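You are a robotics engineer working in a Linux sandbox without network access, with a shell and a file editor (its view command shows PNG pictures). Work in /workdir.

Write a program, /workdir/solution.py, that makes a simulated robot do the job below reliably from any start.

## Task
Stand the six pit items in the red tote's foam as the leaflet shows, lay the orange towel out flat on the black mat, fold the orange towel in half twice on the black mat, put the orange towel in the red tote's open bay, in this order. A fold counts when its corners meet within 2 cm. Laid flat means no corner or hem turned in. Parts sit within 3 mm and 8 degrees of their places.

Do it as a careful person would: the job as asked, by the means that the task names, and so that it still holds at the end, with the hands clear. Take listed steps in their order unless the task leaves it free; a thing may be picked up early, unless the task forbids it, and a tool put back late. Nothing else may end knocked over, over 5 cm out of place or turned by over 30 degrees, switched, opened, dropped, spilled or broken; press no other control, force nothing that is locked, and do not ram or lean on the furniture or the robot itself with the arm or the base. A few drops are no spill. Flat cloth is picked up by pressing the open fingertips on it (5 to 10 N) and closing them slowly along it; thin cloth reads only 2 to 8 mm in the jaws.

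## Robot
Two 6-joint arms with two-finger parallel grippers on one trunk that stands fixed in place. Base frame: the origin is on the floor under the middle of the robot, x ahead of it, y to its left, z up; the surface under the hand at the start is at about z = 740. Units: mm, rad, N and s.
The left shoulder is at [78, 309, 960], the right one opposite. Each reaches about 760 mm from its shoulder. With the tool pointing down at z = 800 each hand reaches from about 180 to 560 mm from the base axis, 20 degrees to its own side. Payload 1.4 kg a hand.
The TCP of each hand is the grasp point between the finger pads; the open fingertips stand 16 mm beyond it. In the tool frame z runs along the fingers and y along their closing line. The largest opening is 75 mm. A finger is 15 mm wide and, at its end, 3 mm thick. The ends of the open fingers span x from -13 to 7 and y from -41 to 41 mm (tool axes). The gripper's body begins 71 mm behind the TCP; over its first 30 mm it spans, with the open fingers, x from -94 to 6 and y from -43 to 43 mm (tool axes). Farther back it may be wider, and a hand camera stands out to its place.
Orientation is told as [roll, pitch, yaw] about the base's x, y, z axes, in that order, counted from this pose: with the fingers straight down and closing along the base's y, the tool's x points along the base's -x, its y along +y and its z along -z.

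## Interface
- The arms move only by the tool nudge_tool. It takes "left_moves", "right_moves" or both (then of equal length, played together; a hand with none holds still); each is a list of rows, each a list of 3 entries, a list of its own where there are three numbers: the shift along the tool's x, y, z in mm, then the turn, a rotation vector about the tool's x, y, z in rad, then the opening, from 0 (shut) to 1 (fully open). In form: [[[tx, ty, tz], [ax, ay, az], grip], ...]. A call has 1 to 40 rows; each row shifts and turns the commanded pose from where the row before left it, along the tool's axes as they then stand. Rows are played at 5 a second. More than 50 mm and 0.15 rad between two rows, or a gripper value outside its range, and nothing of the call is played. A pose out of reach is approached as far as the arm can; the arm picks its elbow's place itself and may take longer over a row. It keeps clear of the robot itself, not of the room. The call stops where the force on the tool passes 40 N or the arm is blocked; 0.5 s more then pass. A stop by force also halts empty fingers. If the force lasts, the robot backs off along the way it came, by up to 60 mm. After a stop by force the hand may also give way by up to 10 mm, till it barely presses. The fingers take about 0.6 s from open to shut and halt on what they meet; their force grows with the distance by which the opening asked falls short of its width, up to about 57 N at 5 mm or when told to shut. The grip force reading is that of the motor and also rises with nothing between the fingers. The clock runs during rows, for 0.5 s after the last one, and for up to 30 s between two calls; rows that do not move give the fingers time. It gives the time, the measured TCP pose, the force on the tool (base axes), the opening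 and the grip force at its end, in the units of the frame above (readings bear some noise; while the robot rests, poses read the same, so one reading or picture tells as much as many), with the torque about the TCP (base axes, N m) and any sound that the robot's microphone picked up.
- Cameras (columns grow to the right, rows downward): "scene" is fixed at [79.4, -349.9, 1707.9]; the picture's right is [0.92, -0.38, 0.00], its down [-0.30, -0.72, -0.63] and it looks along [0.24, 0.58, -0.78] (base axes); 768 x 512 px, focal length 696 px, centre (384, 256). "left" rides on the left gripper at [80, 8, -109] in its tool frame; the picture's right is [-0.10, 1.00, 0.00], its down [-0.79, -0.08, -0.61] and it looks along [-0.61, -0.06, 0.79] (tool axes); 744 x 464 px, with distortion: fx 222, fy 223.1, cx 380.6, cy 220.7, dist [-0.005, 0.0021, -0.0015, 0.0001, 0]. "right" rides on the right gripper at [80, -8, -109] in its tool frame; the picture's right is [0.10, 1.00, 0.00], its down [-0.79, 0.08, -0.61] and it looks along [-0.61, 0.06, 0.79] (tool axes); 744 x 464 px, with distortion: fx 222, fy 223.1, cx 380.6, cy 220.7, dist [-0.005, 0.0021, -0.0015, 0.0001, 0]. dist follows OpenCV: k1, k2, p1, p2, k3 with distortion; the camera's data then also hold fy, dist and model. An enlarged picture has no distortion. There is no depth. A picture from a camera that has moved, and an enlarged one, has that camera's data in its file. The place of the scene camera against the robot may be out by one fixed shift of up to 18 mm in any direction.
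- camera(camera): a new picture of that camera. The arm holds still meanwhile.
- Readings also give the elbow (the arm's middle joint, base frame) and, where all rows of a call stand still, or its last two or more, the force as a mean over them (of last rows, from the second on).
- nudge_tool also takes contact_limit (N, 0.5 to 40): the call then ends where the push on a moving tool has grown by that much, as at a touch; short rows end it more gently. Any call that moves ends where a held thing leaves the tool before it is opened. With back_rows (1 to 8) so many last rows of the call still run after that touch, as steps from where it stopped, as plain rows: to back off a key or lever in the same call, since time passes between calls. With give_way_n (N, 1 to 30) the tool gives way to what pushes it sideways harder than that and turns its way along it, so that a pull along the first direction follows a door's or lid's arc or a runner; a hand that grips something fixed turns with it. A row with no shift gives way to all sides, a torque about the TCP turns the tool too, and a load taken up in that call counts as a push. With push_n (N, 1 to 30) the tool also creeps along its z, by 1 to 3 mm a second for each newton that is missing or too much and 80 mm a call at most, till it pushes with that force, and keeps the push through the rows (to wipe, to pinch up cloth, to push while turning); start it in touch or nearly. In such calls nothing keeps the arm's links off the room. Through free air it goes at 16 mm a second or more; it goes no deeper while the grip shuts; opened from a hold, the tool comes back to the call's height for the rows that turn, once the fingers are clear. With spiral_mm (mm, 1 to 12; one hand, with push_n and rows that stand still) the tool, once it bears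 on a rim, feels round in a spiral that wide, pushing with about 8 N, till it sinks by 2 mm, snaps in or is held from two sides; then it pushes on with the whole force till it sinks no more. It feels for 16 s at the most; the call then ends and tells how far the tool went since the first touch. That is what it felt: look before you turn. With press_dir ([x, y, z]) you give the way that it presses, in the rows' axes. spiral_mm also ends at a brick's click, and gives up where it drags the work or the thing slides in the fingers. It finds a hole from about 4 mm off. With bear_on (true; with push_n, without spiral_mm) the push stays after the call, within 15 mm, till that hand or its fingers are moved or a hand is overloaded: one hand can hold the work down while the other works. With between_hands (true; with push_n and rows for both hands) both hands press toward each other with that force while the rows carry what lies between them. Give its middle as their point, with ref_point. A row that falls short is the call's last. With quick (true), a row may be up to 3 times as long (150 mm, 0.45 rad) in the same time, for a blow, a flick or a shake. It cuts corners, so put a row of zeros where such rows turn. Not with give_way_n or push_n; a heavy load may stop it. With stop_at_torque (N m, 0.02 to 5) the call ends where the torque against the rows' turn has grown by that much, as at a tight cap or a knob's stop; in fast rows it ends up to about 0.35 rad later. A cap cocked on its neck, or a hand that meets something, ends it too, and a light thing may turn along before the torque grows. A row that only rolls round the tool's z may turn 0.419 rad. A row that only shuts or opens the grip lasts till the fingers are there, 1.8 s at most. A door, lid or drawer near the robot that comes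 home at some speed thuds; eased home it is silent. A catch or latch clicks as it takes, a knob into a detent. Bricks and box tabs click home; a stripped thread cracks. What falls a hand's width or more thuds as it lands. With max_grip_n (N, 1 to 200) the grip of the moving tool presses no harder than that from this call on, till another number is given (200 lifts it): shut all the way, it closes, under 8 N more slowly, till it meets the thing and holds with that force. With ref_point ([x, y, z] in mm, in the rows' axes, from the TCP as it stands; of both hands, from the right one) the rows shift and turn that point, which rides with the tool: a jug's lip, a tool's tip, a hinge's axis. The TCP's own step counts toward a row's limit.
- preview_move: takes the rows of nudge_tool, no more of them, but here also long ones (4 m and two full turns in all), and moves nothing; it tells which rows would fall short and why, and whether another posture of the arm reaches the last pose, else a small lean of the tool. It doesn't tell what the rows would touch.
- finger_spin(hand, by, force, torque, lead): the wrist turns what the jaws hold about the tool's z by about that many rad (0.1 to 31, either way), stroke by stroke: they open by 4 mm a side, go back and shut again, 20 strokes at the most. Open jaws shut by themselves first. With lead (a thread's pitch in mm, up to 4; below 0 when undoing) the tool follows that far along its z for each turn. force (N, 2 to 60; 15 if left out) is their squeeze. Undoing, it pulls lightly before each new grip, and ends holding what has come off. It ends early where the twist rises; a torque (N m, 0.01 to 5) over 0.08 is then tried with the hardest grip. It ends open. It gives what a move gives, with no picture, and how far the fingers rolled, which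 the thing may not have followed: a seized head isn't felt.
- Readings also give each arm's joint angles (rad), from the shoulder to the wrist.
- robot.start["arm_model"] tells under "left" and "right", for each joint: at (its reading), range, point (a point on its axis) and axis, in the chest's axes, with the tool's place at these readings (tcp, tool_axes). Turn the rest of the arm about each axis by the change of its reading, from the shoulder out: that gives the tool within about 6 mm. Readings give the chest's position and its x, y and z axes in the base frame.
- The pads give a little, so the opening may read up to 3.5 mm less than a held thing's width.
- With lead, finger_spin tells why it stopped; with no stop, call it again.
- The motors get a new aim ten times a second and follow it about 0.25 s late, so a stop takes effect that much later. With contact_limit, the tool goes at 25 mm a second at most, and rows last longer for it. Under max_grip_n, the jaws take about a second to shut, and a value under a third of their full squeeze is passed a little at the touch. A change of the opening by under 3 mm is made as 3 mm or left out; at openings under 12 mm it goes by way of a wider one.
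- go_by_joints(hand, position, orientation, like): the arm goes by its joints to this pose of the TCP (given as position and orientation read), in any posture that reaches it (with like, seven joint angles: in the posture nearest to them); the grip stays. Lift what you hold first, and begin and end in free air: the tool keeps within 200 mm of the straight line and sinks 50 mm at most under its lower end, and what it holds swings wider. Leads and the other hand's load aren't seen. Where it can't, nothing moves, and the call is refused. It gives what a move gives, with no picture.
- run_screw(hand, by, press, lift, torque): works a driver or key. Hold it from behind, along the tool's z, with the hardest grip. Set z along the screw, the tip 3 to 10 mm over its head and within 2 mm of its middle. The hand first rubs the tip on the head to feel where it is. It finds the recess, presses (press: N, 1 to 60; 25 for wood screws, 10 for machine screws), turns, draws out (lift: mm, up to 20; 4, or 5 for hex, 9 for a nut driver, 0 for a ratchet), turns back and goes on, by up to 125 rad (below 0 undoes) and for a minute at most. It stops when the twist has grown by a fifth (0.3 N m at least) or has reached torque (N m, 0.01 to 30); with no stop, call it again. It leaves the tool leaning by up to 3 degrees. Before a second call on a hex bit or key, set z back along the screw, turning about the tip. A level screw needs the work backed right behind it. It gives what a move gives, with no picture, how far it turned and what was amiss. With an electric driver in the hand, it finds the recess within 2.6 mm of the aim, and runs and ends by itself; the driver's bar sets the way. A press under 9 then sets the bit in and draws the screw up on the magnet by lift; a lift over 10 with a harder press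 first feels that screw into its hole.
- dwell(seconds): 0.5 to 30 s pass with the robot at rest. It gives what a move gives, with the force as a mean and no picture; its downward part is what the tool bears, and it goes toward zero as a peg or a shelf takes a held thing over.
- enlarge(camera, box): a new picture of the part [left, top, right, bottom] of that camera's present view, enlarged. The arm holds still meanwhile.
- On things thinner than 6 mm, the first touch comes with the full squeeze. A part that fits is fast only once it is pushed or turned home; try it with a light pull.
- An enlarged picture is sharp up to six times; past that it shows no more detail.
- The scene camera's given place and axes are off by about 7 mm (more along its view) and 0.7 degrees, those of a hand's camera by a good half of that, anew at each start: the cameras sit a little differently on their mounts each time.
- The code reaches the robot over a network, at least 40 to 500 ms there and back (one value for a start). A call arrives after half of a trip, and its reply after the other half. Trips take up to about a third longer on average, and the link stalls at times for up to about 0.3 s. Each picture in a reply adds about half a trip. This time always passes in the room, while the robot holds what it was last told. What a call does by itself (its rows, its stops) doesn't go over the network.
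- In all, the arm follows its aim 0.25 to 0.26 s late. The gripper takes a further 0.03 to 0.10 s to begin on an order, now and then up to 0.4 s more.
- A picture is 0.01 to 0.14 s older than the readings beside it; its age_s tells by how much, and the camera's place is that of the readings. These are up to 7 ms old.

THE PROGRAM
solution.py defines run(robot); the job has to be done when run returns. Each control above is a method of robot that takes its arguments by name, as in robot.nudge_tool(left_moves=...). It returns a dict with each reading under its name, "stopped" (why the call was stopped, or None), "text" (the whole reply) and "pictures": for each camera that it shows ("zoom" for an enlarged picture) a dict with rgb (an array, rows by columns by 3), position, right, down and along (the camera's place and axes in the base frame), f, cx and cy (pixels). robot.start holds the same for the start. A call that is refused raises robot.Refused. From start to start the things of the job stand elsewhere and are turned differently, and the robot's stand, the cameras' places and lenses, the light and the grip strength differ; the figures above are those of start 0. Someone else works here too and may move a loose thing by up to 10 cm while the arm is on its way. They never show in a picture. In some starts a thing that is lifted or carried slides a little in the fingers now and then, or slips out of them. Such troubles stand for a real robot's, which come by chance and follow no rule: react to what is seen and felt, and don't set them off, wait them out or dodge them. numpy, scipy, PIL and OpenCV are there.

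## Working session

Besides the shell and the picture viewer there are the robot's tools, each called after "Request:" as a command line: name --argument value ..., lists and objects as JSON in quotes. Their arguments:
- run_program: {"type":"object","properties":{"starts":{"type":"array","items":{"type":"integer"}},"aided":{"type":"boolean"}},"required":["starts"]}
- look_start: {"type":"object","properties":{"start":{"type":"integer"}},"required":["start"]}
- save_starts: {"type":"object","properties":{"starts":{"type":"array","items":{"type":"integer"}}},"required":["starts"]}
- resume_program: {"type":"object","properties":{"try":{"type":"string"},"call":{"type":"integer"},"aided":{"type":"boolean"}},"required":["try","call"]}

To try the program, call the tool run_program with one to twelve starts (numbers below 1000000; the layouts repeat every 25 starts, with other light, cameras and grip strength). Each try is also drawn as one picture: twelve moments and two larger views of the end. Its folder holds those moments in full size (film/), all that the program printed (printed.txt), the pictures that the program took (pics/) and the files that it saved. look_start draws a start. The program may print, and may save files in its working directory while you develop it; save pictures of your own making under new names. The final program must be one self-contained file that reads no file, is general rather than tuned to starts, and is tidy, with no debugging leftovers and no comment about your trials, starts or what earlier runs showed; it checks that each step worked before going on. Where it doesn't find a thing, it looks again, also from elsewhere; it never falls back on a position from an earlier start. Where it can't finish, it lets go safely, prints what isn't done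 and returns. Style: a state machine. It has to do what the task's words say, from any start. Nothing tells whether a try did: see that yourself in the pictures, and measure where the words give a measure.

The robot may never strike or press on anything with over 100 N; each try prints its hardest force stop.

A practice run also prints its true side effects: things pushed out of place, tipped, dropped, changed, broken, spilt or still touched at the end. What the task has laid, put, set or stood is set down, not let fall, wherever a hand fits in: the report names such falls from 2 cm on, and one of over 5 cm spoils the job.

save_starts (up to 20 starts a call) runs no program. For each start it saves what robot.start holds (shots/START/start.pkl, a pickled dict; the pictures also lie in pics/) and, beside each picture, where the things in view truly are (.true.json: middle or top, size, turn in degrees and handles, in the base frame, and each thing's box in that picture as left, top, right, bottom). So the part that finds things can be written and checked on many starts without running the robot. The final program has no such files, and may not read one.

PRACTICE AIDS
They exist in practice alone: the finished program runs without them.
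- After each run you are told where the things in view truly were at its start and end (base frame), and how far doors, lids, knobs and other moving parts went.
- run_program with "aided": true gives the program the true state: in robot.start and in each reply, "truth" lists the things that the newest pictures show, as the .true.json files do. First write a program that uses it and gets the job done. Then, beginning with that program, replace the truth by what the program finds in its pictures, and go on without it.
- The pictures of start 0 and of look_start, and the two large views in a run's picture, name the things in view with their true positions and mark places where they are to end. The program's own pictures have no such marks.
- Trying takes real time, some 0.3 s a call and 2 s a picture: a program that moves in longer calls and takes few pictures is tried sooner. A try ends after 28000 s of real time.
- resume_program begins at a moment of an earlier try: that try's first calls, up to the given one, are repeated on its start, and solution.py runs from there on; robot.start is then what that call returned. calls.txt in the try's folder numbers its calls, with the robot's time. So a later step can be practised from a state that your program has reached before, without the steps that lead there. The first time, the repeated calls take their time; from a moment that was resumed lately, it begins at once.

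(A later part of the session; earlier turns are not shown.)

View /tmp/m.png

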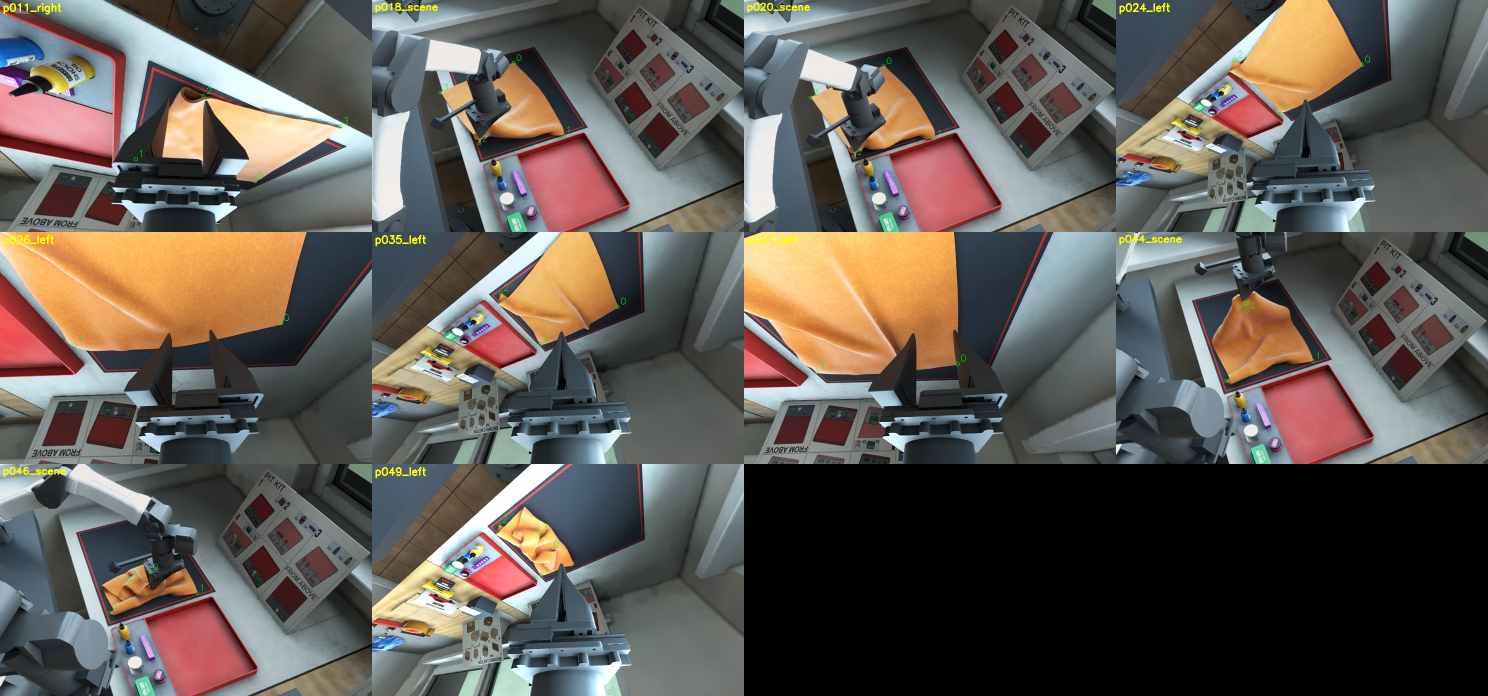

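```bash
cd /workdir; cat src/00_head.py src/10_arm.py src/20_picture.py
```

```text
"""Packs the pit kit: six items into the tote's foam, then the towel, flattened and folded twice.

Lengths are in mm, angles in rad. The world frame lies on the middle of the mat's top: x across the
mat toward the leaflet, y along it away from the tote, z up. The readings of the arms are off by
degrees, so every picture is matched against the mat's red line, the tote and the fingers, and a
Kalman filter learns from this where the hands and cameras truly are.
"""
import itertools
from collections import Counter
from dataclasses import dataclass, replace

import cv2
import numpy as np
from scipy.ndimage import gaussian_filter1d, maximum_filter1d
from scipy.spatial.transform import Rotation


class StepFailed(Exception):
    """A step did not work; the state machine decides whether to try it again."""
# ---------------------------------------------------------------- poses and the arms' geometry

HANDS = ("left", "right")
SIDE = {"left": 1, "right": -1}
OTHER = {"left": "right", "right": "left"}
FULL_OPENING = 75.0
FINGERTIP = 16.0
UP = np.array([0.0, 0.0, 1.0])
TOOL_DOWN = np.diag([-1.0, 1.0, -1.0])
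UPPER_ARM, FOREARM, WRIST_LINK = 264.0, np.array([-60.0, 0.0, 245.0]), 74.0
WRIST_TO_TCP = np.array([44.0, 0.0, 166.3])
ELBOW_STRAIGHT = np.arctan2(60, 245)
JOINT_LOW = np.array([-2.583, -1.536, ELBOW_STRAIGHT + 0.2, -1.536, 0.3, -2.059])
JOINT_HIGH = np.array([3.019, 2.059, 2.8, 1.536, 2.84, 2.059])


def turn_about(axis, angle):
    """Rotation matrices about one coordinate axis; the angle may be an array."""
    angle = np.asarray(angle, float)
    i, j = (axis + 1) % 3, (axis + 2) % 3
    turn = np.zeros(angle.shape + (3, 3))
    turn[..., axis, axis] = 1
    turn[..., i, i] = turn[..., j, j] = np.cos(angle)
    turn[..., j, i] = np.sin(angle)
    turn[..., i, j] = -np.sin(angle)
    return turn


def from_rotvec(vector):
    return Rotation.from_rotvec(vector).as_matrix()


def to_rotvec(matrix):
    return Rotation.from_matrix(matrix).as_rotvec()


def wrap(angle):
    return (angle + np.pi) % (2 * np.pi) - np.pi


def length(vectors):
    return np.linalg.norm(vectors, axis=-1)


def unit(vectors):
    return vectors / (np.linalg.norm(vectors, axis=-1, keepdims=True) + 1e-9)


def heading(vector):
    return np.arctan2(vector[..., 1], vector[..., 0])


def at_height(points, z):
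    points = np.asarray(points, float)
    return np.stack(np.broadcast_arrays(points[..., 0], points[..., 1], z), -1)


def pose(place, turn=np.eye(3)):
    """4x4 poses from places and rotation matrices, broadcast against each other."""
    place = np.asarray(place, float)
    out = np.zeros(np.broadcast_shapes(place.shape[:-1], turn.shape[:-2]) + (4, 4))
    out[..., :3, :3], out[..., :3, 3], out[..., 3, 3] = turn, place, 1
    return out


def flat_pose(x, y, yaw, z=0.0):
    return pose(np.stack(np.broadcast_arrays(x, y, z), -1), turn_about(2, yaw))


def inverse(frame):
    return np.linalg.inv(frame)


def carry(frame, points):
    """Points (rows) given in a frame, or in each of many frames, told outside it."""
    return points @ np.swapaxes(frame[..., :3, :3], -1, -2) + frame[..., None, :3, 3]


def shifted(frame, by):
    return pose(frame[..., :3, 3] + by, frame[..., :3, :3])


def twisted(frame, twist):
    """The frame turned about its own origin by twist[:3] and shifted by twist[3:6]."""
    return pose(frame[:3, 3] + twist[3:6], from_rotvec(twist[:3]) @ frame[:3, :3])


def twist_between(a, b):
    return np.r_[to_rotvec(b[:3, :3] @ a[:3, :3].T), b[:3, 3] - a[:3, 3]]


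def tool_turn(azimuth, lean, roll=0.0):
    """Fingers down with the camera behind them, leaning out toward the azimuth, then rolled."""
    return turn_about(2, azimuth) @ turn_about(1, -np.asarray(lean)) @ TOOL_DOWN @ turn_about(2, roll)


def arm_root(hand):
    return np.array([60.0, 300.0 * SIDE[hand], 960.0])


def link_frames(hand, q):
    """Base-frame poses of the six links and the tool; q may hold many postures."""
    s = SIDE[hand]
    q = np.moveaxis(q, -1, 0)
    steps = [pose(arm_root(hand), turn_about(2, -s * q[0])),
             pose([20, 0, 0], turn_about(1, q[1])),
             pose([0, 0, UPPER_ARM], turn_about(1, q[2])),
             pose(FOREARM, turn_about(1, q[3])),
             pose([0, 0, WRIST_LINK], turn_about(0, s * (np.pi / 2 - q[4]))),
             pose([0, 0, 0], turn_about(2, -s * q[5])),
             pose(WRIST_TO_TCP)]
    return list(itertools.accumulate(steps, np.matmul))


def solve_joints(hand, tool):
    """Joint angles for base-frame tool poses, and how far they stay from the joints' ends."""
    s = SIDE[hand]
    wrist = tool[..., :3, 3] - tool[..., :3, :3] @ WRIST_TO_TCP - arm_root(hand)
    azimuth = heading(wrist)
    turn = turn_about(2, -azimuth) @ tool[..., :3, :3]
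    pitch = np.arctan2(turn[..., 0, 2], turn[..., 2, 2])
    out = length(wrist[..., :2]) - 20 - WRIST_LINK * np.sin(pitch)
    up = wrist[..., 2] - WRIST_LINK * np.cos(pitch)
    fore = length(FOREARM)
    cosine = (out ** 2 + up ** 2 - UPPER_ARM ** 2 - fore ** 2) / (2 * UPPER_ARM * fore)
    bend = np.arccos(np.clip(cosine, -1, 1))
    shoulder = np.arctan2(out, up) - np.arctan2(fore * np.sin(bend), UPPER_ARM + fore * np.cos(bend))
    elbow = bend + ELBOW_STRAIGHT
    q = np.stack([-s * azimuth, shoulder, elbow, wrap(pitch - shoulder - elbow),
                  np.pi / 2 + s * np.arcsin(np.clip(turn[..., 1, 2], -1, 1)),
                  -s * np.arctan2(turn[..., 1, 0], turn[..., 1, 1])], -1)
    margin = np.minimum(q - JOINT_LOW, JOINT_HIGH - q).min(-1) - np.maximum(cosine - 1, 0)
    camera_to_shoulder = length((carry(tool, np.array([[88.0, 0, -120]]))[..., 0, :] - arm_root(hand))[..., :2])
    return q, np.minimum(margin, (camera_to_shoulder - 62) / 100)


def camera_mount(hand):
    s = SIDE[hand]
    return pose([80.1, 7.8 * s, -109.4], turn_about(2, np.pi / 2 + 0.0974 * s) @ turn_about(0, -0.6589))


# Sections of a finger: tool z, x of its front, x of its back, thickness.
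FINGER_SECTIONS = [(16, 3.5, -6.3, 1.5), (11, 6.5, -11, 2), (0, 6.5, -21, 4), (-15, 6.5, -35, 6.6),
                   (-30, 6.5, -49, 13), (-46, 6.5, -62, 20), (-66, 6.5, -72, 24)]
BODY_CORNERS = np.array([*itertools.product(np.linspace(6, -94, 6), np.linspace(-45, 45, 5), [-68]),
                         *itertools.product((6, -44, -94), (-45, 0, 45), [-101])])
HAND_BALLS = np.array([(-44, 0, -125, 36), (-44, 0, -170, 40), (88, 0, -120, 20), (50, 0, -140, 12),
                       (15, 0, -140, 12)], float)


def finger_points(opening, side):
    return np.array([(x, side * (opening / 2 + y), z) for z, front, back, thick in FINGER_SECTIONS
                     for x in (front, (front + back) / 2, back) for y in (0, thick)])


def hand_balls(opening):
    """Points and radii, in the tool frame, that stand for the gripper and its camera."""
    points = np.vstack([finger_points(opening, 1), finger_points(opening, -1), BODY_CORNERS])
    return np.vstack([points, HAND_BALLS[:, :3]]), np.r_[np.clip(-points[:, 2] / 14, 0, 5), HAND_BALLS[:, 3] + 5]


def arm_balls(hand, q):
    """Base-frame points and radii that stand for the arm from its shoulder to its wrist."""
    frames = link_frames(hand, q)
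    share = np.linspace(0, 1, 6)[:, None]
    points = np.concatenate([carry(frames[1], share * [0, 0, UPPER_ARM]),
                             carry(frames[2], share * [0, 0, FOREARM[2]] + [FOREARM[0], 0, 0]),
                             carry(frames[3], np.array([(-45.0, 0, 30), (-60.0, 0, WRIST_LINK)]))], -2)
    return points, np.full(points.shape[-2], 45.0)
# ---------------------------------------------------------------- pictures and edge fitting

class Picture:
    """A camera's picture with its lens, its pose in the world and the pixels the robot hides."""

    def __init__(self, data, camera):
        self.camera = camera
        self.rgb = np.asarray(data["rgb"], np.float32)
        self.size = np.array(self.rgb.shape[1::-1])
        self.focal = np.array([data["f"], data.get("fy", data["f"])])
        self.centre = np.array([data["cx"], data["cy"]]) - 0.5
        self.dist = np.asarray(data.get("dist", np.zeros(5)))
        axes = np.column_stack([data["right"], data["down"], data["along"]])
        self.stated = pose(data["position"], from_rotvec(to_rotvec(axes)))
        self.frame = self.stated
        self.hidden = np.zeros(self.rgb.shape[:2], np.uint8)
        self.locked, self.merit = False, 0.0
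        r, g, b = cv2.split(self.rgb)
        self.grey = (r + g + b) / 3
        self.red = r - np.maximum(g, b) - 1.5 * np.maximum(g - b - 0.1 * g, 0)

    @property
    def eye(self):
        return self.frame[:3, 3]

    def depth(self, points):
        return (points - self.eye) @ self.frame[:3, 2]

    def distort(self, xy):
        x, y = xy[..., 0], xy[..., 1]
        k1, k2, p1, p2 = self.dist[:4]
        r2 = np.minimum(x * x + y * y, 6)
        k = 1 + r2 * (k1 + r2 * k2)
        return np.stack([x * k + 2 * p1 * x * y + p2 * (r2 + 2 * x * x),
                         y * k + p1 * (r2 + 2 * y * y) + 2 * p2 * x * y], -1)

    def project(self, points, frame=None):
        frame = self.frame if frame is None else frame
        local = (points - frame[:3, 3]) @ frame[:3, :3]
        depth = np.maximum(local[..., 2], length(local[..., :2]) / 8 + 1e-6)
        return self.distort(local[..., :2] / depth[..., None]) * self.focal + self.centre

    def rays(self, pixels):
        xy = (pixels - self.centre) / self.focal
        return unit(at_height(2 * xy - self.distort(xy), 1.0)) @ self.frame[:3, :3].T

    def on_plane(self, pixels, z):
        rays = self.rays(pixels)
        return self.eye + rays * ((z - self.eye[2]) / np.minimum(rays[..., 2:], -1e-3))

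    def sample(self, image, pixels):
        flat = pixels.reshape(-1, 2).astype(np.float32)
        rows = np.resize(flat, (len(flat) // 1024 + 1, 1024, 2))
        values = cv2.remap(image, rows, None, cv2.INTER_LINEAR, borderMode=cv2.BORDER_REPLICATE)
        return values.reshape((-1,) + image.shape[2:])[:len(flat)].reshape(pixels.shape[:-1] + image.shape[2:])

    def within(self, pixels, border=3):
        return ((pixels > border) & (pixels < self.size - 1 - border)).all(-1)

    def shows(self, pixels):
        return self.within(pixels) & (self.sample(self.hidden, pixels) == 0)

    def hide_hull(self, points, margin):
        hull = cv2.convexHull(np.int32(self.project(points)))
        width = 2 * margin * self.focal[0] / max(np.median(self.depth(points)), 50)
        cv2.fillConvexPoly(self.hidden, hull, 255)
        cv2.polylines(self.hidden, [hull], True, 255, max(1, int(width)))

    def hide_balls(self, points, radii):
        for pixel, depth, radius in zip(self.project(points), self.depth(points), radii):
            if depth > 2 * radius:
                slant = np.hypot(1, length((pixel - self.centre) / self.focal))
                cv2.circle(self.hidden, np.int32(pixel).tolist(), int(radius * slant * self.focal[0] / depth), 255, -1)

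    def profiles(self, image, pixels, normals, steps):
        """The image across each edge, averaged a little along it."""
        along = np.arange(-2, 3)[:, None] * (normals[:, None, None, ::-1] * [1, -1])
        across = pixels[:, None] + steps[:, None] * normals[:, None]
        return self.sample(image, across[:, :, None] + along).mean(2)


def rise(profiles):
    """Height of the step at each place of profiles that are sampled every half pixel."""
    return 5 * gaussian_filter1d(profiles, 2, axis=1, order=1)


def any_step(picture, pixels, normals, steps):
    return length(rise(picture.profiles(picture.rgb, pixels, normals, steps)))


def image_normals(project, points, tangents, outward):
    """Unit normals of edges in the picture, and pixels per mm along them."""
    pixels = project(points)
    normals = unit(project(points + tangents) - pixels)[:, ::-1] * [1, -1]
    scale = np.sum((project(points + outward) - pixels) * normals, 1)
    return normals * np.where(scale < 0, -1, 1)[:, None], abs(scale)


@dataclass
class Edges:
    """Sample points of a model's edges in one picture."""
    project: object     # change of the parameters -> pixels
    normals: np.ndarray
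    respond: object     # pixels, normals, steps -> edge strength at each step
    noise: object       # pixels


@dataclass
class Fit:
    change: np.ndarray
    cov: np.ndarray
    matched: int = 0
    share: float = 0.0


def search_edges(strength, steps, slope, start, cov):
    """The parameters whose edges best meet the measured strengths, by annealed sampling."""
    rng = np.random.default_rng(0)
    root = np.linalg.cholesky(cov)
    gain = slope @ root
    merit = np.maximum(strength, 0) / (np.maximum(strength, 0) + 20)
    rows = np.arange(len(slope))
    pool = rng.normal(size=(2500, len(cov)))
    slack = steps[-1] / 6
    while True:
        width = max(slack * 2, 1)
        blurred = gaussian_filter1d(maximum_filter1d(merit, int(width) | 1, axis=1), width / 2, axis=1)
        columns = np.clip(np.rint((pool @ gain.T - slope @ start - steps[0]) * 2), 0, len(steps) - 1)
        score = blurred[rows, columns.astype(int)].mean(1) - 0.002 * np.sum(pool ** 2, 1)
        best = pool[np.argsort(-score)[:25]]
        if slack < 1:
            return root @ best[0]
        spread = np.linalg.inv(gain.T @ gain / len(gain) * len(cov) / slack ** 2 + 4 * np.eye(len(cov)))
        jitter = rng.normal(size=(1000, len(cov))) @ np.linalg.cholesky(spread).T
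        pool = np.vstack([best, np.repeat(best, 40, 0) + jitter])
        slack *= 0.72


def nearest_peaks(strength, steps, expected, window):
    """Sub-pixel offset of the best edge near each expected offset, and whether there is one."""
    before, middle, after = strength[:, :-2], strength[:, 1:-1], strength[:, 2:]
    apart = (steps[1:-1] - expected[:, None]) / window[:, None]
    merit = np.where((middle >= before) & (middle > after) & (middle > 7), middle * (1 - apart ** 2), 0)
    pick = np.arange(len(merit)), merit.argmax(1)
    bend = np.minimum(before[pick] - 2 * middle[pick] + after[pick], -1e-6)
    fine = np.clip(0.25 * (before[pick] - after[pick]) / bend, -0.5, 0.5)
    return steps[1:-1][pick[1]] + fine, merit[pick] > 0


def fit_edges(edges_at, cov):
    """Robust fit of a model's edges, under a zero-mean prior on the change of its parameters."""
    change, probe = np.zeros(len(cov)), np.sqrt(np.diag(cov)) * 0.01
    prior = np.linalg.inv(cov)
    for stage in range(3):
        sets = [edges for edges in edges_at(change) if len(edges.normals)]
        if sum(len(edges.normals) for edges in sets) < 12:
            return Fit(np.zeros(len(cov)), cov)
        pixels = [edges.project(change) for edges in sets]
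        slope = np.vstack([np.column_stack([np.sum((edges.project(change + d) - at) * edges.normals, 1)
                                            for d in np.diag(probe)]) for edges, at in zip(sets, pixels)]) / probe
        noise = np.concatenate([np.broadcast_to(edges.noise, len(edges.normals)) for edges in sets])
        doubt = np.percentile(np.sqrt(np.sum(slope @ cov * slope, 1)), 80) if stage == 0 else 0
        reach = int(min(3 * doubt + 5 * np.median(noise), 110))
        steps = np.arange(-reach - 8, reach + 8.1, 0.5)
        strength = np.vstack([edges.respond(at, edges.normals, steps) for edges, at in zip(sets, pixels)])
        strength, steps, start = strength[:, 16:-16], steps[16:-16], change
        if stage == 0:
            change = search_edges(strength, steps, slope, start, cov)
        for window in (4, 3, 3) if stage < 2 else (3, 2, 2):
            found, valid = nearest_peaks(strength, steps, slope @ (change - start), window * noise)
            for _ in range(3):
                miss = (found - slope @ (change - start)) / noise
                weight = valid / noise ** 2 / (1 + (miss / (0.25 * window)) ** 2)
                information = prior + slope.T * weight @ slope
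                change = np.linalg.solve(information, slope.T * weight @ (found + slope @ start))
    matched = valid & (abs(miss) < 0.8)
    return Fit(change, np.linalg.inv(information), int(matched.sum()), float(matched.mean()))
```

```bash
cd /workdir; cat src/30_rig.py
```

```text
# ---------------------------------------------------------------- moving and looking

NEVER = 1e3


@dataclass
class Block:
    """An upright obstacle: the pose of its foot, its radius or half sides, and its height."""
    frame: np.ndarray
    half: tuple
    height: float
    hollow: bool = False

    @property
    def top(self):
        return self.frame[2, 3] + self.height

    def across(self, points):
        """Level distance from the obstacle's side."""
        local = (points - self.frame[:3, 3]) @ self.frame[:3, :2]
        if len(self.half) == 1:
            return length(local) - self.half[0]
        across = corner_distance(abs(local[..., 0]) - self.half[0], abs(local[..., 1]) - self.half[1])
        return abs(across + 1.5) - 1.5 if self.hollow else across

    def corners(self):
        foot = outline(self.half, sum(self.half) / 2)[0]
        return carry(self.frame, np.vstack([at_height(foot, 0.0), at_height(foot, self.height)]))


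@dataclass
class Heap:
    """An upright obstacle over a convex outline that runs anticlockwise."""
    foot: np.ndarray
    top: float

    def across(self, points):
        outward = unit(np.roll(self.foot, -1, 0) - self.foot)[:, ::-1] * [1, -1]
        return (points[..., :2] @ outward.T - np.sum(self.foot * outward, 1)).max(-1)

    def corners(self):
        return np.vstack([at_height(self.foot, 0.0), at_height(self.foot, self.top / 2)])


def corner_distance(a, b):
    """Signed distance from a right-angled corner, given those from its two sides."""
    return np.hypot(np.maximum(a, 0), np.maximum(b, 0)) + np.minimum(np.maximum(a, b), 0)


def room_distance(points):
    """Distance to what stands round the mat: sill, window, leaflet, and the next table's things."""
    x, y, z = np.moveaxis(points, -1, 0)
    sill = np.maximum(320 - y, z - 140)
    window = 385 - y
    leaflet = np.maximum(np.maximum(0.9 * (172 + 0.45 * z - x), y - 40), z - 270)
    next_table = np.maximum(y + 565, z - 80)
    return np.minimum(np.minimum(sill, window), np.minimum(leaflet, next_table))


def between(a, b, speed, turn_speed=0.12):
    """Poses on the straight way from a to b, one for each row."""
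    twist = twist_between(a, b)
    count = int(np.ceil(max(length(twist[3:]) / speed, length(twist[:3]) / turn_speed, 1)))
    return [twisted(a, twist * (i + 1) / count) for i in range(count)]


class Rig:
    """The robot, moved and read in the world frame."""

    def __init__(self, robot):
        self.robot = robot
        self.readings = dict(robot.start)
        self.aim = {hand: self.read(hand) for hand in HANDS}
        self.opening = {hand: min(self.width(hand), FULL_OPENING) for hand in HANDS}
        self.calibration = None
        self.blocks = {}
        self.filled = set()
        self.load = dict.fromkeys(HANDS)
        self.pressed = set()
        self.lenses = {}

    def call(self, control, **arguments):
        try:
            reply = getattr(self.robot, control)(**arguments)
        except self.robot.Refused as refusal:
            raise StepFailed(f"{control} was refused: {refusal}") from refusal
        self.readings.update(reply)
        return reply

    def read(self, hand):
        turn = Rotation.from_euler("xyz", self.readings[hand + "_orientation"]).as_matrix()
        return pose(self.readings[hand + "_position"], turn @ TOOL_DOWN)

    def joints(self, hand):
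        return np.delete(self.readings[hand + "_joint angles"], 2)

    def width(self, hand):
        return self.readings[hand + "_gripper_width"]

    def tool(self, hand):
        return self.calibration.true_pose(hand, self.read(hand), self.joints(hand))

    def root(self, hand):
        return carry(self.calibration.base, arm_root(hand)[None])[0]

    def solve(self, hand, tools):
        return solve_joints(hand, inverse(self.calibration.base) @ tools)

    def hand_points(self, hand, opening=None):
        """Tool-frame points and radii of the hand as it is, with its load, or of the bare hand at an opening."""
        points, radii = hand_balls(self.width(hand) if opening is None else opening)
        if self.load[hand] is None or opening is not None:
            return points, radii
        return np.vstack([points, self.load[hand]]), np.r_[radii, np.zeros(len(self.load[hand]))]

    def body(self, hand, q, opening=None):
        """World points and radii of the whole arm and of what it holds."""
        arm, arm_radii = arm_balls(hand, q)
        points, radii = self.hand_points(hand, opening)
        points = np.concatenate([carry(link_frames(hand, q)[6], points), arm], -2)
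        return carry(self.calibration.base, points), np.r_[radii, arm_radii]

    def bulk(self, hand, q):
        """A few large balls round the arm, for keeping the two arms apart."""
        arm, radii = arm_balls(hand, q)
        balls = np.vstack([HAND_BALLS, [(-5, 0, -5, 25), (-25, 35, -55, 40), (-25, -35, -55, 40), (-60, 0, -85, 55)]])
        points = np.concatenate([carry(link_frames(hand, q)[6], balls[:, :3]), arm], -2)
        return carry(self.calibration.base, points), np.r_[balls[:, 3], radii]

    def arms_apart(self, hand, q, other_q):
        (a, a_radii), (b, b_radii) = self.bulk(hand, q), self.bulk(OTHER[hand], other_q)
        return (length(a[..., :, None, :] - b[..., None, :, :]) - a_radii[:, None] - b_radii).min((-1, -2))

    def obstacles(self):
        base, tote = self.calibration.base, self.calibration.tote
        return {"trunk": Block(base @ pose([45, 0, 790]), (132, 442), 67),
                "mast": Block(base @ pose([-30, 0, 850]), (60,), 1000),
                "rim": Block(tote, tuple(TOTE_HALF), RIM_TOP, hollow=True),
                "foam": Block(tote @ flat_pose(*FOAM_MIDDLE, 0), tuple(FOAM_HALF), FOAM_TOP), **self.blocks}

    def distance(self, points, spare=()):
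        """Distance from points to the nearest obstacle that is not spared."""
        nearest = room_distance(points)
        if "table" not in spare:
            nearest = np.minimum(nearest, points[..., 2])
        for name, block in self.obstacles().items():
            if name not in spare:
                nearest = np.minimum(nearest, corner_distance(block.across(points), points[..., 2] - block.top))
        return nearest

    def pose_costs(self, hand, tools, opening, spare=()):
        """How awkward each tool pose is for working on the table; NEVER or more where it cannot be taken."""
        costs = np.full(tools.shape[:-2], NEVER)
        lean = np.arccos(np.clip(-tools[..., 2, 2], -1, 1))
        index = np.nonzero(lean < 1.0)
        q, margin = self.solve(hand, tools[index])
        margin = np.minimum(margin, self.solve(hand, shifted(tools[index], 50 * UP))[1] + 0.1)
        index, q, margin = tuple(axis[margin > 0.05] for axis in index), q[margin > 0.05], margin[margin > 0.05]
        points, radii = self.body(hand, q, opening)
        floor = (self.distance(points, (*spare, *self.blocks)) - radii).min(-1)
        room = (self.distance(points, (*spare, "table", "foam", "rim", "towel")) - radii).min(-1)
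        costs[index] = (lean[index] ** 2 + 6 * np.maximum(0.25 - margin, 0) + 0.1 * abs(q[:, 5])
                        + 0.02 * np.maximum(7 - room, 0) ** 2 + NEVER * ((floor < 0) | (room < -5)))
        if "towel" in self.blocks and "towel" not in spare:
            costs[index] += 0.03 * np.maximum(-(self.distance(points, spare) - radii).min(-1), 0)
        return costs

    def clearance(self, hand, q, spare=(), opening=None):
        points, radii = self.body(hand, q, opening)
        return (self.distance(points, spare) - radii).min(-1)

    def play(self, aims, openings=None, **options):
        """Plays base-frame aims row by row; tells why the robot stopped, or None."""
        count = max(len(way) for way in aims.values())
        for first in range(0, count, 40):
            moves, reached = {}, dict(self.aim)
            for hand, way in aims.items():
                rows = moves[hand + "_moves"] = []
                widths = np.broadcast_to((openings or {}).get(hand, self.opening[hand]), count)
                for i in range(first, min(first + 40, count)):
                    goal = way[min(i, len(way) - 1)]
                    step = inverse(reached[hand]) @ goal
                    reached[hand], self.opening[hand] = goal, float(np.clip(widths[i], 0, FULL_OPENING))
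                    rows.append([step[:3, 3].tolist(), to_rotvec(step[:3, :3]).tolist(),
                                 self.opening[hand] / FULL_OPENING])
            stopped = self.call("nudge_tool", **moves, **options)["stopped"]
            for hand in aims:
                behind = twist_between(reached[hand], self.read(hand))
                strayed = length(behind[3:]) > 25 or length(behind[:3]) > 0.1
                self.aim[hand] = reached[hand]
                if stopped or strayed or "push_n" in options:
                    self.aim[hand] = self.read(hand)
                    self.pressed.add(hand)
            if stopped:
                return stopped
        return None

    def hang_free(self, hand):
        """Once a hand that pressed on something is in free air again, its aim is where it is."""
        if hand in self.pressed:
            self.aim[hand] = self.read(hand)
            self.pressed.remove(hand)

    def follow(self, ways, openings=None, **options):
        """Takes the hands through world poses, one for each row."""
        aims = {hand: [self.aim[hand]] + [self.calibration.reading_for(hand, tool) for tool in way]
                for hand, way in ways.items()}
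        lead = {hand: between(way[0], way[1], 48, 0.145)[:-1] for hand, way in aims.items()}
        extra = max(len(rows) for rows in lead.values())
        aims = {hand: way[:1] * (extra - len(lead[hand])) + lead[hand] + way[1:] for hand, way in aims.items()}
        return self.play(aims, openings, **options)

    def move(self, hand, goal, speed=30, opening=None, **options):
        """Takes one hand straight to a world pose, at so many mm a row."""
        way = between(self.aim[hand], self.calibration.reading_for(hand, goal), speed)
        return self.play({hand: way}, None if opening is None else {hand: opening}, **options)

    def shift(self, hand, by, speed=20, **options):
        """Shifts the hand's aim by a world vector."""
        goal = shifted(self.aim[hand], np.asarray(by) @ self.calibration.base[:3, :3])
        return self.play({hand: between(self.aim[hand], goal, speed)}, **options)

    def lower(self, hand, goal, limit=12):
        """Takes a hand down to a world pose, keeping its present lag; tells whether it met something."""
        miss = twist_between(self.read(hand), self.calibration.reading_for(hand, goal))
        return self.play({hand: between(self.aim[hand], twisted(self.aim[hand], miss), 5)}, contact_limit=limit)

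    def settle(self, hand, goal, within=0.6, tries=5):
        """Works the soft, sticky joints up to a nearby pose."""
        for _ in range(tries):
            miss = twist_between(self.read(hand), self.calibration.reading_for(hand, goal))
            if length(miss[3:] * [1, 1, 0.6]) < within and length(miss[:3]) < 0.02:
                return
            aim = twisted(self.aim[hand], miss * np.repeat([0.5, 0.9], 3))
            self.play({hand: between(self.aim[hand], aim, 10) + [aim]})

    def grip(self, hand, opening, rows=1, **options):
        widths = np.linspace(min(self.width(hand), FULL_OPENING), opening, rows + 1)[1:]
        return self.play({hand: [self.aim[hand]] * rows}, {hand: widths}, **options)

    def holds(self, hand):
        return self.load[hand] is not None and self.width(hand) > 1.2

    def let_go(self, hand):
        """Sets down what the hand holds, opens the fingers a little and, if the hand is low, raises it."""
        if self.holds(hand):
            self.shift(hand, -self.tool(hand)[2, 3] * UP, speed=5, contact_limit=7)
        self.load[hand] = None
        if self.opening[hand] < 1:
            self.grip(hand, self.width(hand) + 16, rows=2)
        height = self.tool(hand)[2, 3]
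        if height < 95:
            self.shift(hand, (115 - height) * UP)

    def route(self, hand, goal_q, spare=()):
        """Postures on a clear way through the joints' space."""
        start, other_q = self.joints(hand), self.joints(OTHER[hand])
        share = np.linspace(0, 1, 25)[:, None]
        straight = start + share * (goal_q - start)
        rng = np.random.default_rng(0)

        def room(q):
            return np.minimum(self.clearance(hand, q, spare), self.arms_apart(hand, q, other_q))

        ends = room(np.array([start, goal_q]))
        need = np.minimum(25, np.minimum(ends[0] - 1 + 120 * share[:, 0], ends[1] - 1 + 120 * share[::-1, 0]))
        bow, shape = np.zeros((2, 6)), np.sin(np.pi * share * [1, 2])
        for size, count in ((0, 1), (0.2, 60), (0.3, 80), (0.3, 80), (0.2, 80)):
            bows = bow + size * rng.normal(size=(count, 2, 6)) * [[1], [0.4]] * [0.5, 1, 1, 1, 0.5, 0.3]
            bows[0] = bow
            ways = np.clip(straight + shape @ bows, np.minimum(JOINT_LOW + 0.02, straight),
                           np.maximum(JOINT_HIGH - 0.02, straight))
            lack = np.maximum(need - room(ways), 0)
            best = np.argmin(lack.sum(1) + 3 * length(bows.reshape(count, -1)))
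            bow = bows[best]
            if lack[best].max() < 1:
                return ways[best]
        if (room(ways[best]) < np.minimum(need, 8)).any():
            raise StepFailed(f"the {hand} arm has no clear way")
        return ways[best]

    def travel(self, hand, goal, opening=None, spare=(), speed=45):
        """Takes one hand through free air to a world pose."""
        self.hang_free(hand)
        goal_q, margin = solve_joints(hand, self.calibration.reading_for(hand, goal))
        if margin < -0.25:
            raise StepFailed(f"the {hand} arm does not reach")
        way = self.route(hand, np.clip(goal_q, JOINT_LOW + 0.01, JOINT_HIGH - 0.01), spare)
        self.pass_through(hand, np.concatenate([self.aim[hand][None], link_frames(hand, way[1:])[6]]), speed, opening)

    def glide(self, hand, goal, gap=15, speed=15):
        """Carries a load level and low, round or over what is in the way, so that it cannot fall far."""
        self.hang_free(hand)
        start, share = self.tool(hand), np.linspace(0, 1, 40)[:, None]
        turn = goal[:3, :3] @ start[:3, :3].T
        yaw = np.arctan2(turn[1, 0] - turn[0, 1], turn[0, 0] + turn[1, 1])
        tilts = from_rotvec(share * to_rotvec(turn_about(2, -yaw) @ turn)) @ start[:3, :3]
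        turns = turn_about(2, share.T * [[yaw], [yaw - np.copysign(2 * np.pi, yaw)]]) @ tilts
        bows = np.random.default_rng(0).normal(size=(60, 2, 2)) * np.linspace(0, 90, 60)[:, None, None] * [[1], [0.5]]
        places = start[:3, 3] + share * (goal - start)[:3, 3] + at_height(np.sin(np.pi * share * [1, 2]) @ bows, 0.0)
        tools = pose(places[:, None], turns).reshape(-1, len(share), 4, 4)
        points, radii = self.hand_points(hand)
        points = carry(tools, points)
        ground = np.zeros(points.shape[:-1])
        for block in self.obstacles().values():
            ground = np.maximum(ground, block.top * (block.across(points) < radii + 10))
        lift = maximum_filter1d(np.maximum(ground + radii + gap - points[..., 2], 0).max(-1), 3)
        tools[..., 2, 3] += lift
        q, margin = self.solve(hand, tools)
        room = np.minimum((room_distance(points + lift[..., None, None] * UP) - radii).min(-1),
                          self.arms_apart(hand, q, self.joints(OTHER[hand])))
        bad = (margin < 0.02) | (room < min(gap, room[:, [0, -1]].min() - 1))
        cost = np.sum(length(np.diff(tools[..., :3, 3], axis=1)) * (20 + lift[:, 1:]), 1) + 1e7 * bad.any(1)
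        if cost.min() >= 1e7:
            return self.travel(hand, shifted(goal, 25 * UP), speed=speed)
        marks = [self.aim[hand]] + [self.calibration.reading_for(hand, tool) for tool in tools[cost.argmin()]]
        self.pass_through(hand, np.array(marks), speed)

    def pass_through(self, hand, marks, speed, opening=None):
        """Plays a chain of base-frame aims at an even pace."""
        steps = np.array([twist_between(a, b) for a, b in zip(marks, marks[1:])])
        time = np.r_[0, np.cumsum(np.maximum(length(steps[:, 3:]) / speed, length(steps[:, :3]) / 0.135) + 1e-6)]
        rows = np.interp(np.linspace(0, time[-1], int(np.ceil(time[-1])) + 1)[1:-1], time, np.arange(len(marks)))
        aims = [twisted(marks[int(row)], steps[int(row)] * (row % 1)) for row in rows] + [marks[-1]] * 2
        stopped = self.play({hand: aims}, None if opening is None else {hand: opening})
        if stopped or length(self.read(hand)[:3, 3] - marks[-1][:3, 3]) > 30:
            raise StepFailed(f"the {hand} arm fell short ({stopped})")

    def rest_pose(self, hand):
        """A raised pose near the arm's own shoulder that is clear of the room and of the work."""
        swings = np.radians(np.arange(-50, 80, 10))
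        q = np.tile([0, -0.55, 2.15, 1.2, np.pi / 2, 0], (len(swings), 1))
        q[:, 0] = -swings
        merit = np.minimum(self.clearance(hand, q), 50) - 10 * abs(swings - 0.45)
        return self.calibration.base @ link_frames(hand, q[merit.argmax()])[6]

    def rest(self, hand):
        goal = self.rest_pose(hand)
        if length(goal[:3, 3] - self.tool(hand)[:3, 3]) > 60:
            self.travel(hand, goal)

    def calibrate(self, pictures):
        """Starts the calibration from pictures of the present moment; tells whether they show the station."""
        mat = find_mat(pictures)
        if mat is None:
            return False

        def agreement(order):
            self.calibration = Calibration(mat, pictures[0].stated[:3, 2])
            for picture in order:
                if picture.camera != "scene":
                    self.calibration.see_fingers(picture, self.width(picture.camera))
                self.register(picture)
            return sum(picture.merit for picture in order)

        merit = agreement(max((pictures[i:] + pictures[:i] for i in range(len(pictures))), key=agreement))
        self.calibration.settled = True
        return merit > 60

    def register(self, picture):
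        """Finds the picture's true pose, with the robot's own parts masked out."""
        hand = picture.camera
        picture.hidden[:] = 0
        arm = () if hand == "scene" else (self.read(hand), self.joints(hand))
        picture.frame, _ = self.calibration.camera_frame(picture, *(arm or (None, None)))
        for other in HANDS:
            tool = self.tool(other)
            parts = [finger_points(self.width(other), side) for side in (1, -1)] + [BODY_CORNERS]
            if other == hand:
                parts = [piece for finger in parts[:2] for piece in (finger[:24], finger[18:])] + parts[2:]
                parts.append(np.array(list(itertools.product((-14, -44), (-32, 32), (-100, -175))), float))
            else:
                picture.hide_balls(*self.body(other, self.joints(other)))
            for points in parts:
                if other == hand or picture.depth(carry(tool, points)).min() > 30:
                    picture.hide_hull(carry(tool, points), 1.0 if other == hand else 6)
        by_robot = picture.hidden.copy()
        loads = [carry(self.tool(other), load) for other, load in self.load.items() if load is not None]
        for points in loads + [block.corners() for block in self.blocks.values()]:
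            if picture.depth(points).min() > 20:
                picture.hide_hull(points, 2)
        self.calibration.see_station(picture, *arm, filled=self.filled)
        picture.hidden = by_robot
        return picture

    def snapshot(self, camera):
        self.lenses[camera] = self.call("camera", camera=camera)["pictures"][camera]
        return Picture(self.lenses[camera], camera)

    def look(self, camera, around=None, margin=15):
        """A registered picture; enlarged round the given world points, if any."""
        if around is None or camera == "scene":
            lens = self.register(self.snapshot(camera))
            if around is None:
                return lens
        else:
            lens = Picture(self.lenses[camera], camera)
            lens.frame, _ = self.calibration.camera_frame(lens, self.read(camera), self.joints(camera))
        pixels = np.clip(lens.project(around), 0, lens.size)
        low, high = pixels.min(0) - margin, pixels.max(0) + margin
        size = lens.size * np.clip(((high - low) / lens.size).max(), 1 / 5.5, 0.97)
        corner = np.clip((low + high - size) / 2, 0, lens.size - size)
        reply = self.call("enlarge", camera=camera, box=np.r_[corner, corner + size].astype(int).tolist())
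        return self.register(Picture(reply["pictures"]["zoom"], camera))

    def viewpoint(self, hand, target, distance, steep=1.0):
        """A clear tool pose whose camera sees the target, ahead of the fingertips, from high above."""
        azimuth, lean, roll, far, ahead = (grid.ravel() for grid in np.meshgrid(
            heading(target - self.root(hand)) + np.radians([-30, -15, 0, 15, 30]), np.radians(np.arange(-18, 80, 8)),
            [0.0], distance * np.array([0.85, 1, 1.2, 1.5]), np.radians([12, 18, 24, 30])))
        turn = tool_turn(azimuth, lean, roll)
        sight = np.column_stack([-np.sin(ahead), 0 * ahead, np.cos(ahead)]) * far[:, None]
        tools = pose(target - np.einsum("nij,nj->ni", turn, sight + camera_mount(hand)[:3, 3]), turn)
        q, margin = self.solve(hand, tools)
        cost = (steep * abs(lean + ahead) + abs(np.log(far / distance)) + 1.5 * abs(ahead - 0.3)
                + 0.2 * abs(q[:, 5]) + 20 * np.maximum(0.1 - margin, 0)
                + 0.1 * np.maximum(35 - self.clearance(hand, q), 0))
        return tools[cost.argmin()]

    def nearest_hand(self, place):
        return min(HANDS, key=lambda hand: length(self.root(hand) - place))

    def lookouts(self):
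        """Hands and the places that they look at in a search, nearest to where a hand is first."""
        targets = at_height(np.array([(0, -110), (-10, -390), (0, 130), (-130, -230), (130, -230)]), 0.0)
        pairs = [(hand, target) for hand in HANDS for target in targets if length(self.root(hand) - target) < 800]
        return sorted(pairs, key=lambda pair: length(self.tool(pair[0])[:3, 3] - pair[1]))

    def make_way(self, hand, goal):
        """Rests the other arm if it is near this hand's way to the goal."""
        way = np.linspace(self.joints(hand), self.solve(hand, goal)[0], 8)
        if self.arms_apart(hand, way, self.joints(OTHER[hand])).min() < 70:
            self.rest(OTHER[hand])

    def go(self, hand, goal, **options):
        self.make_way(hand, goal)
        self.travel(hand, goal, **options)
```

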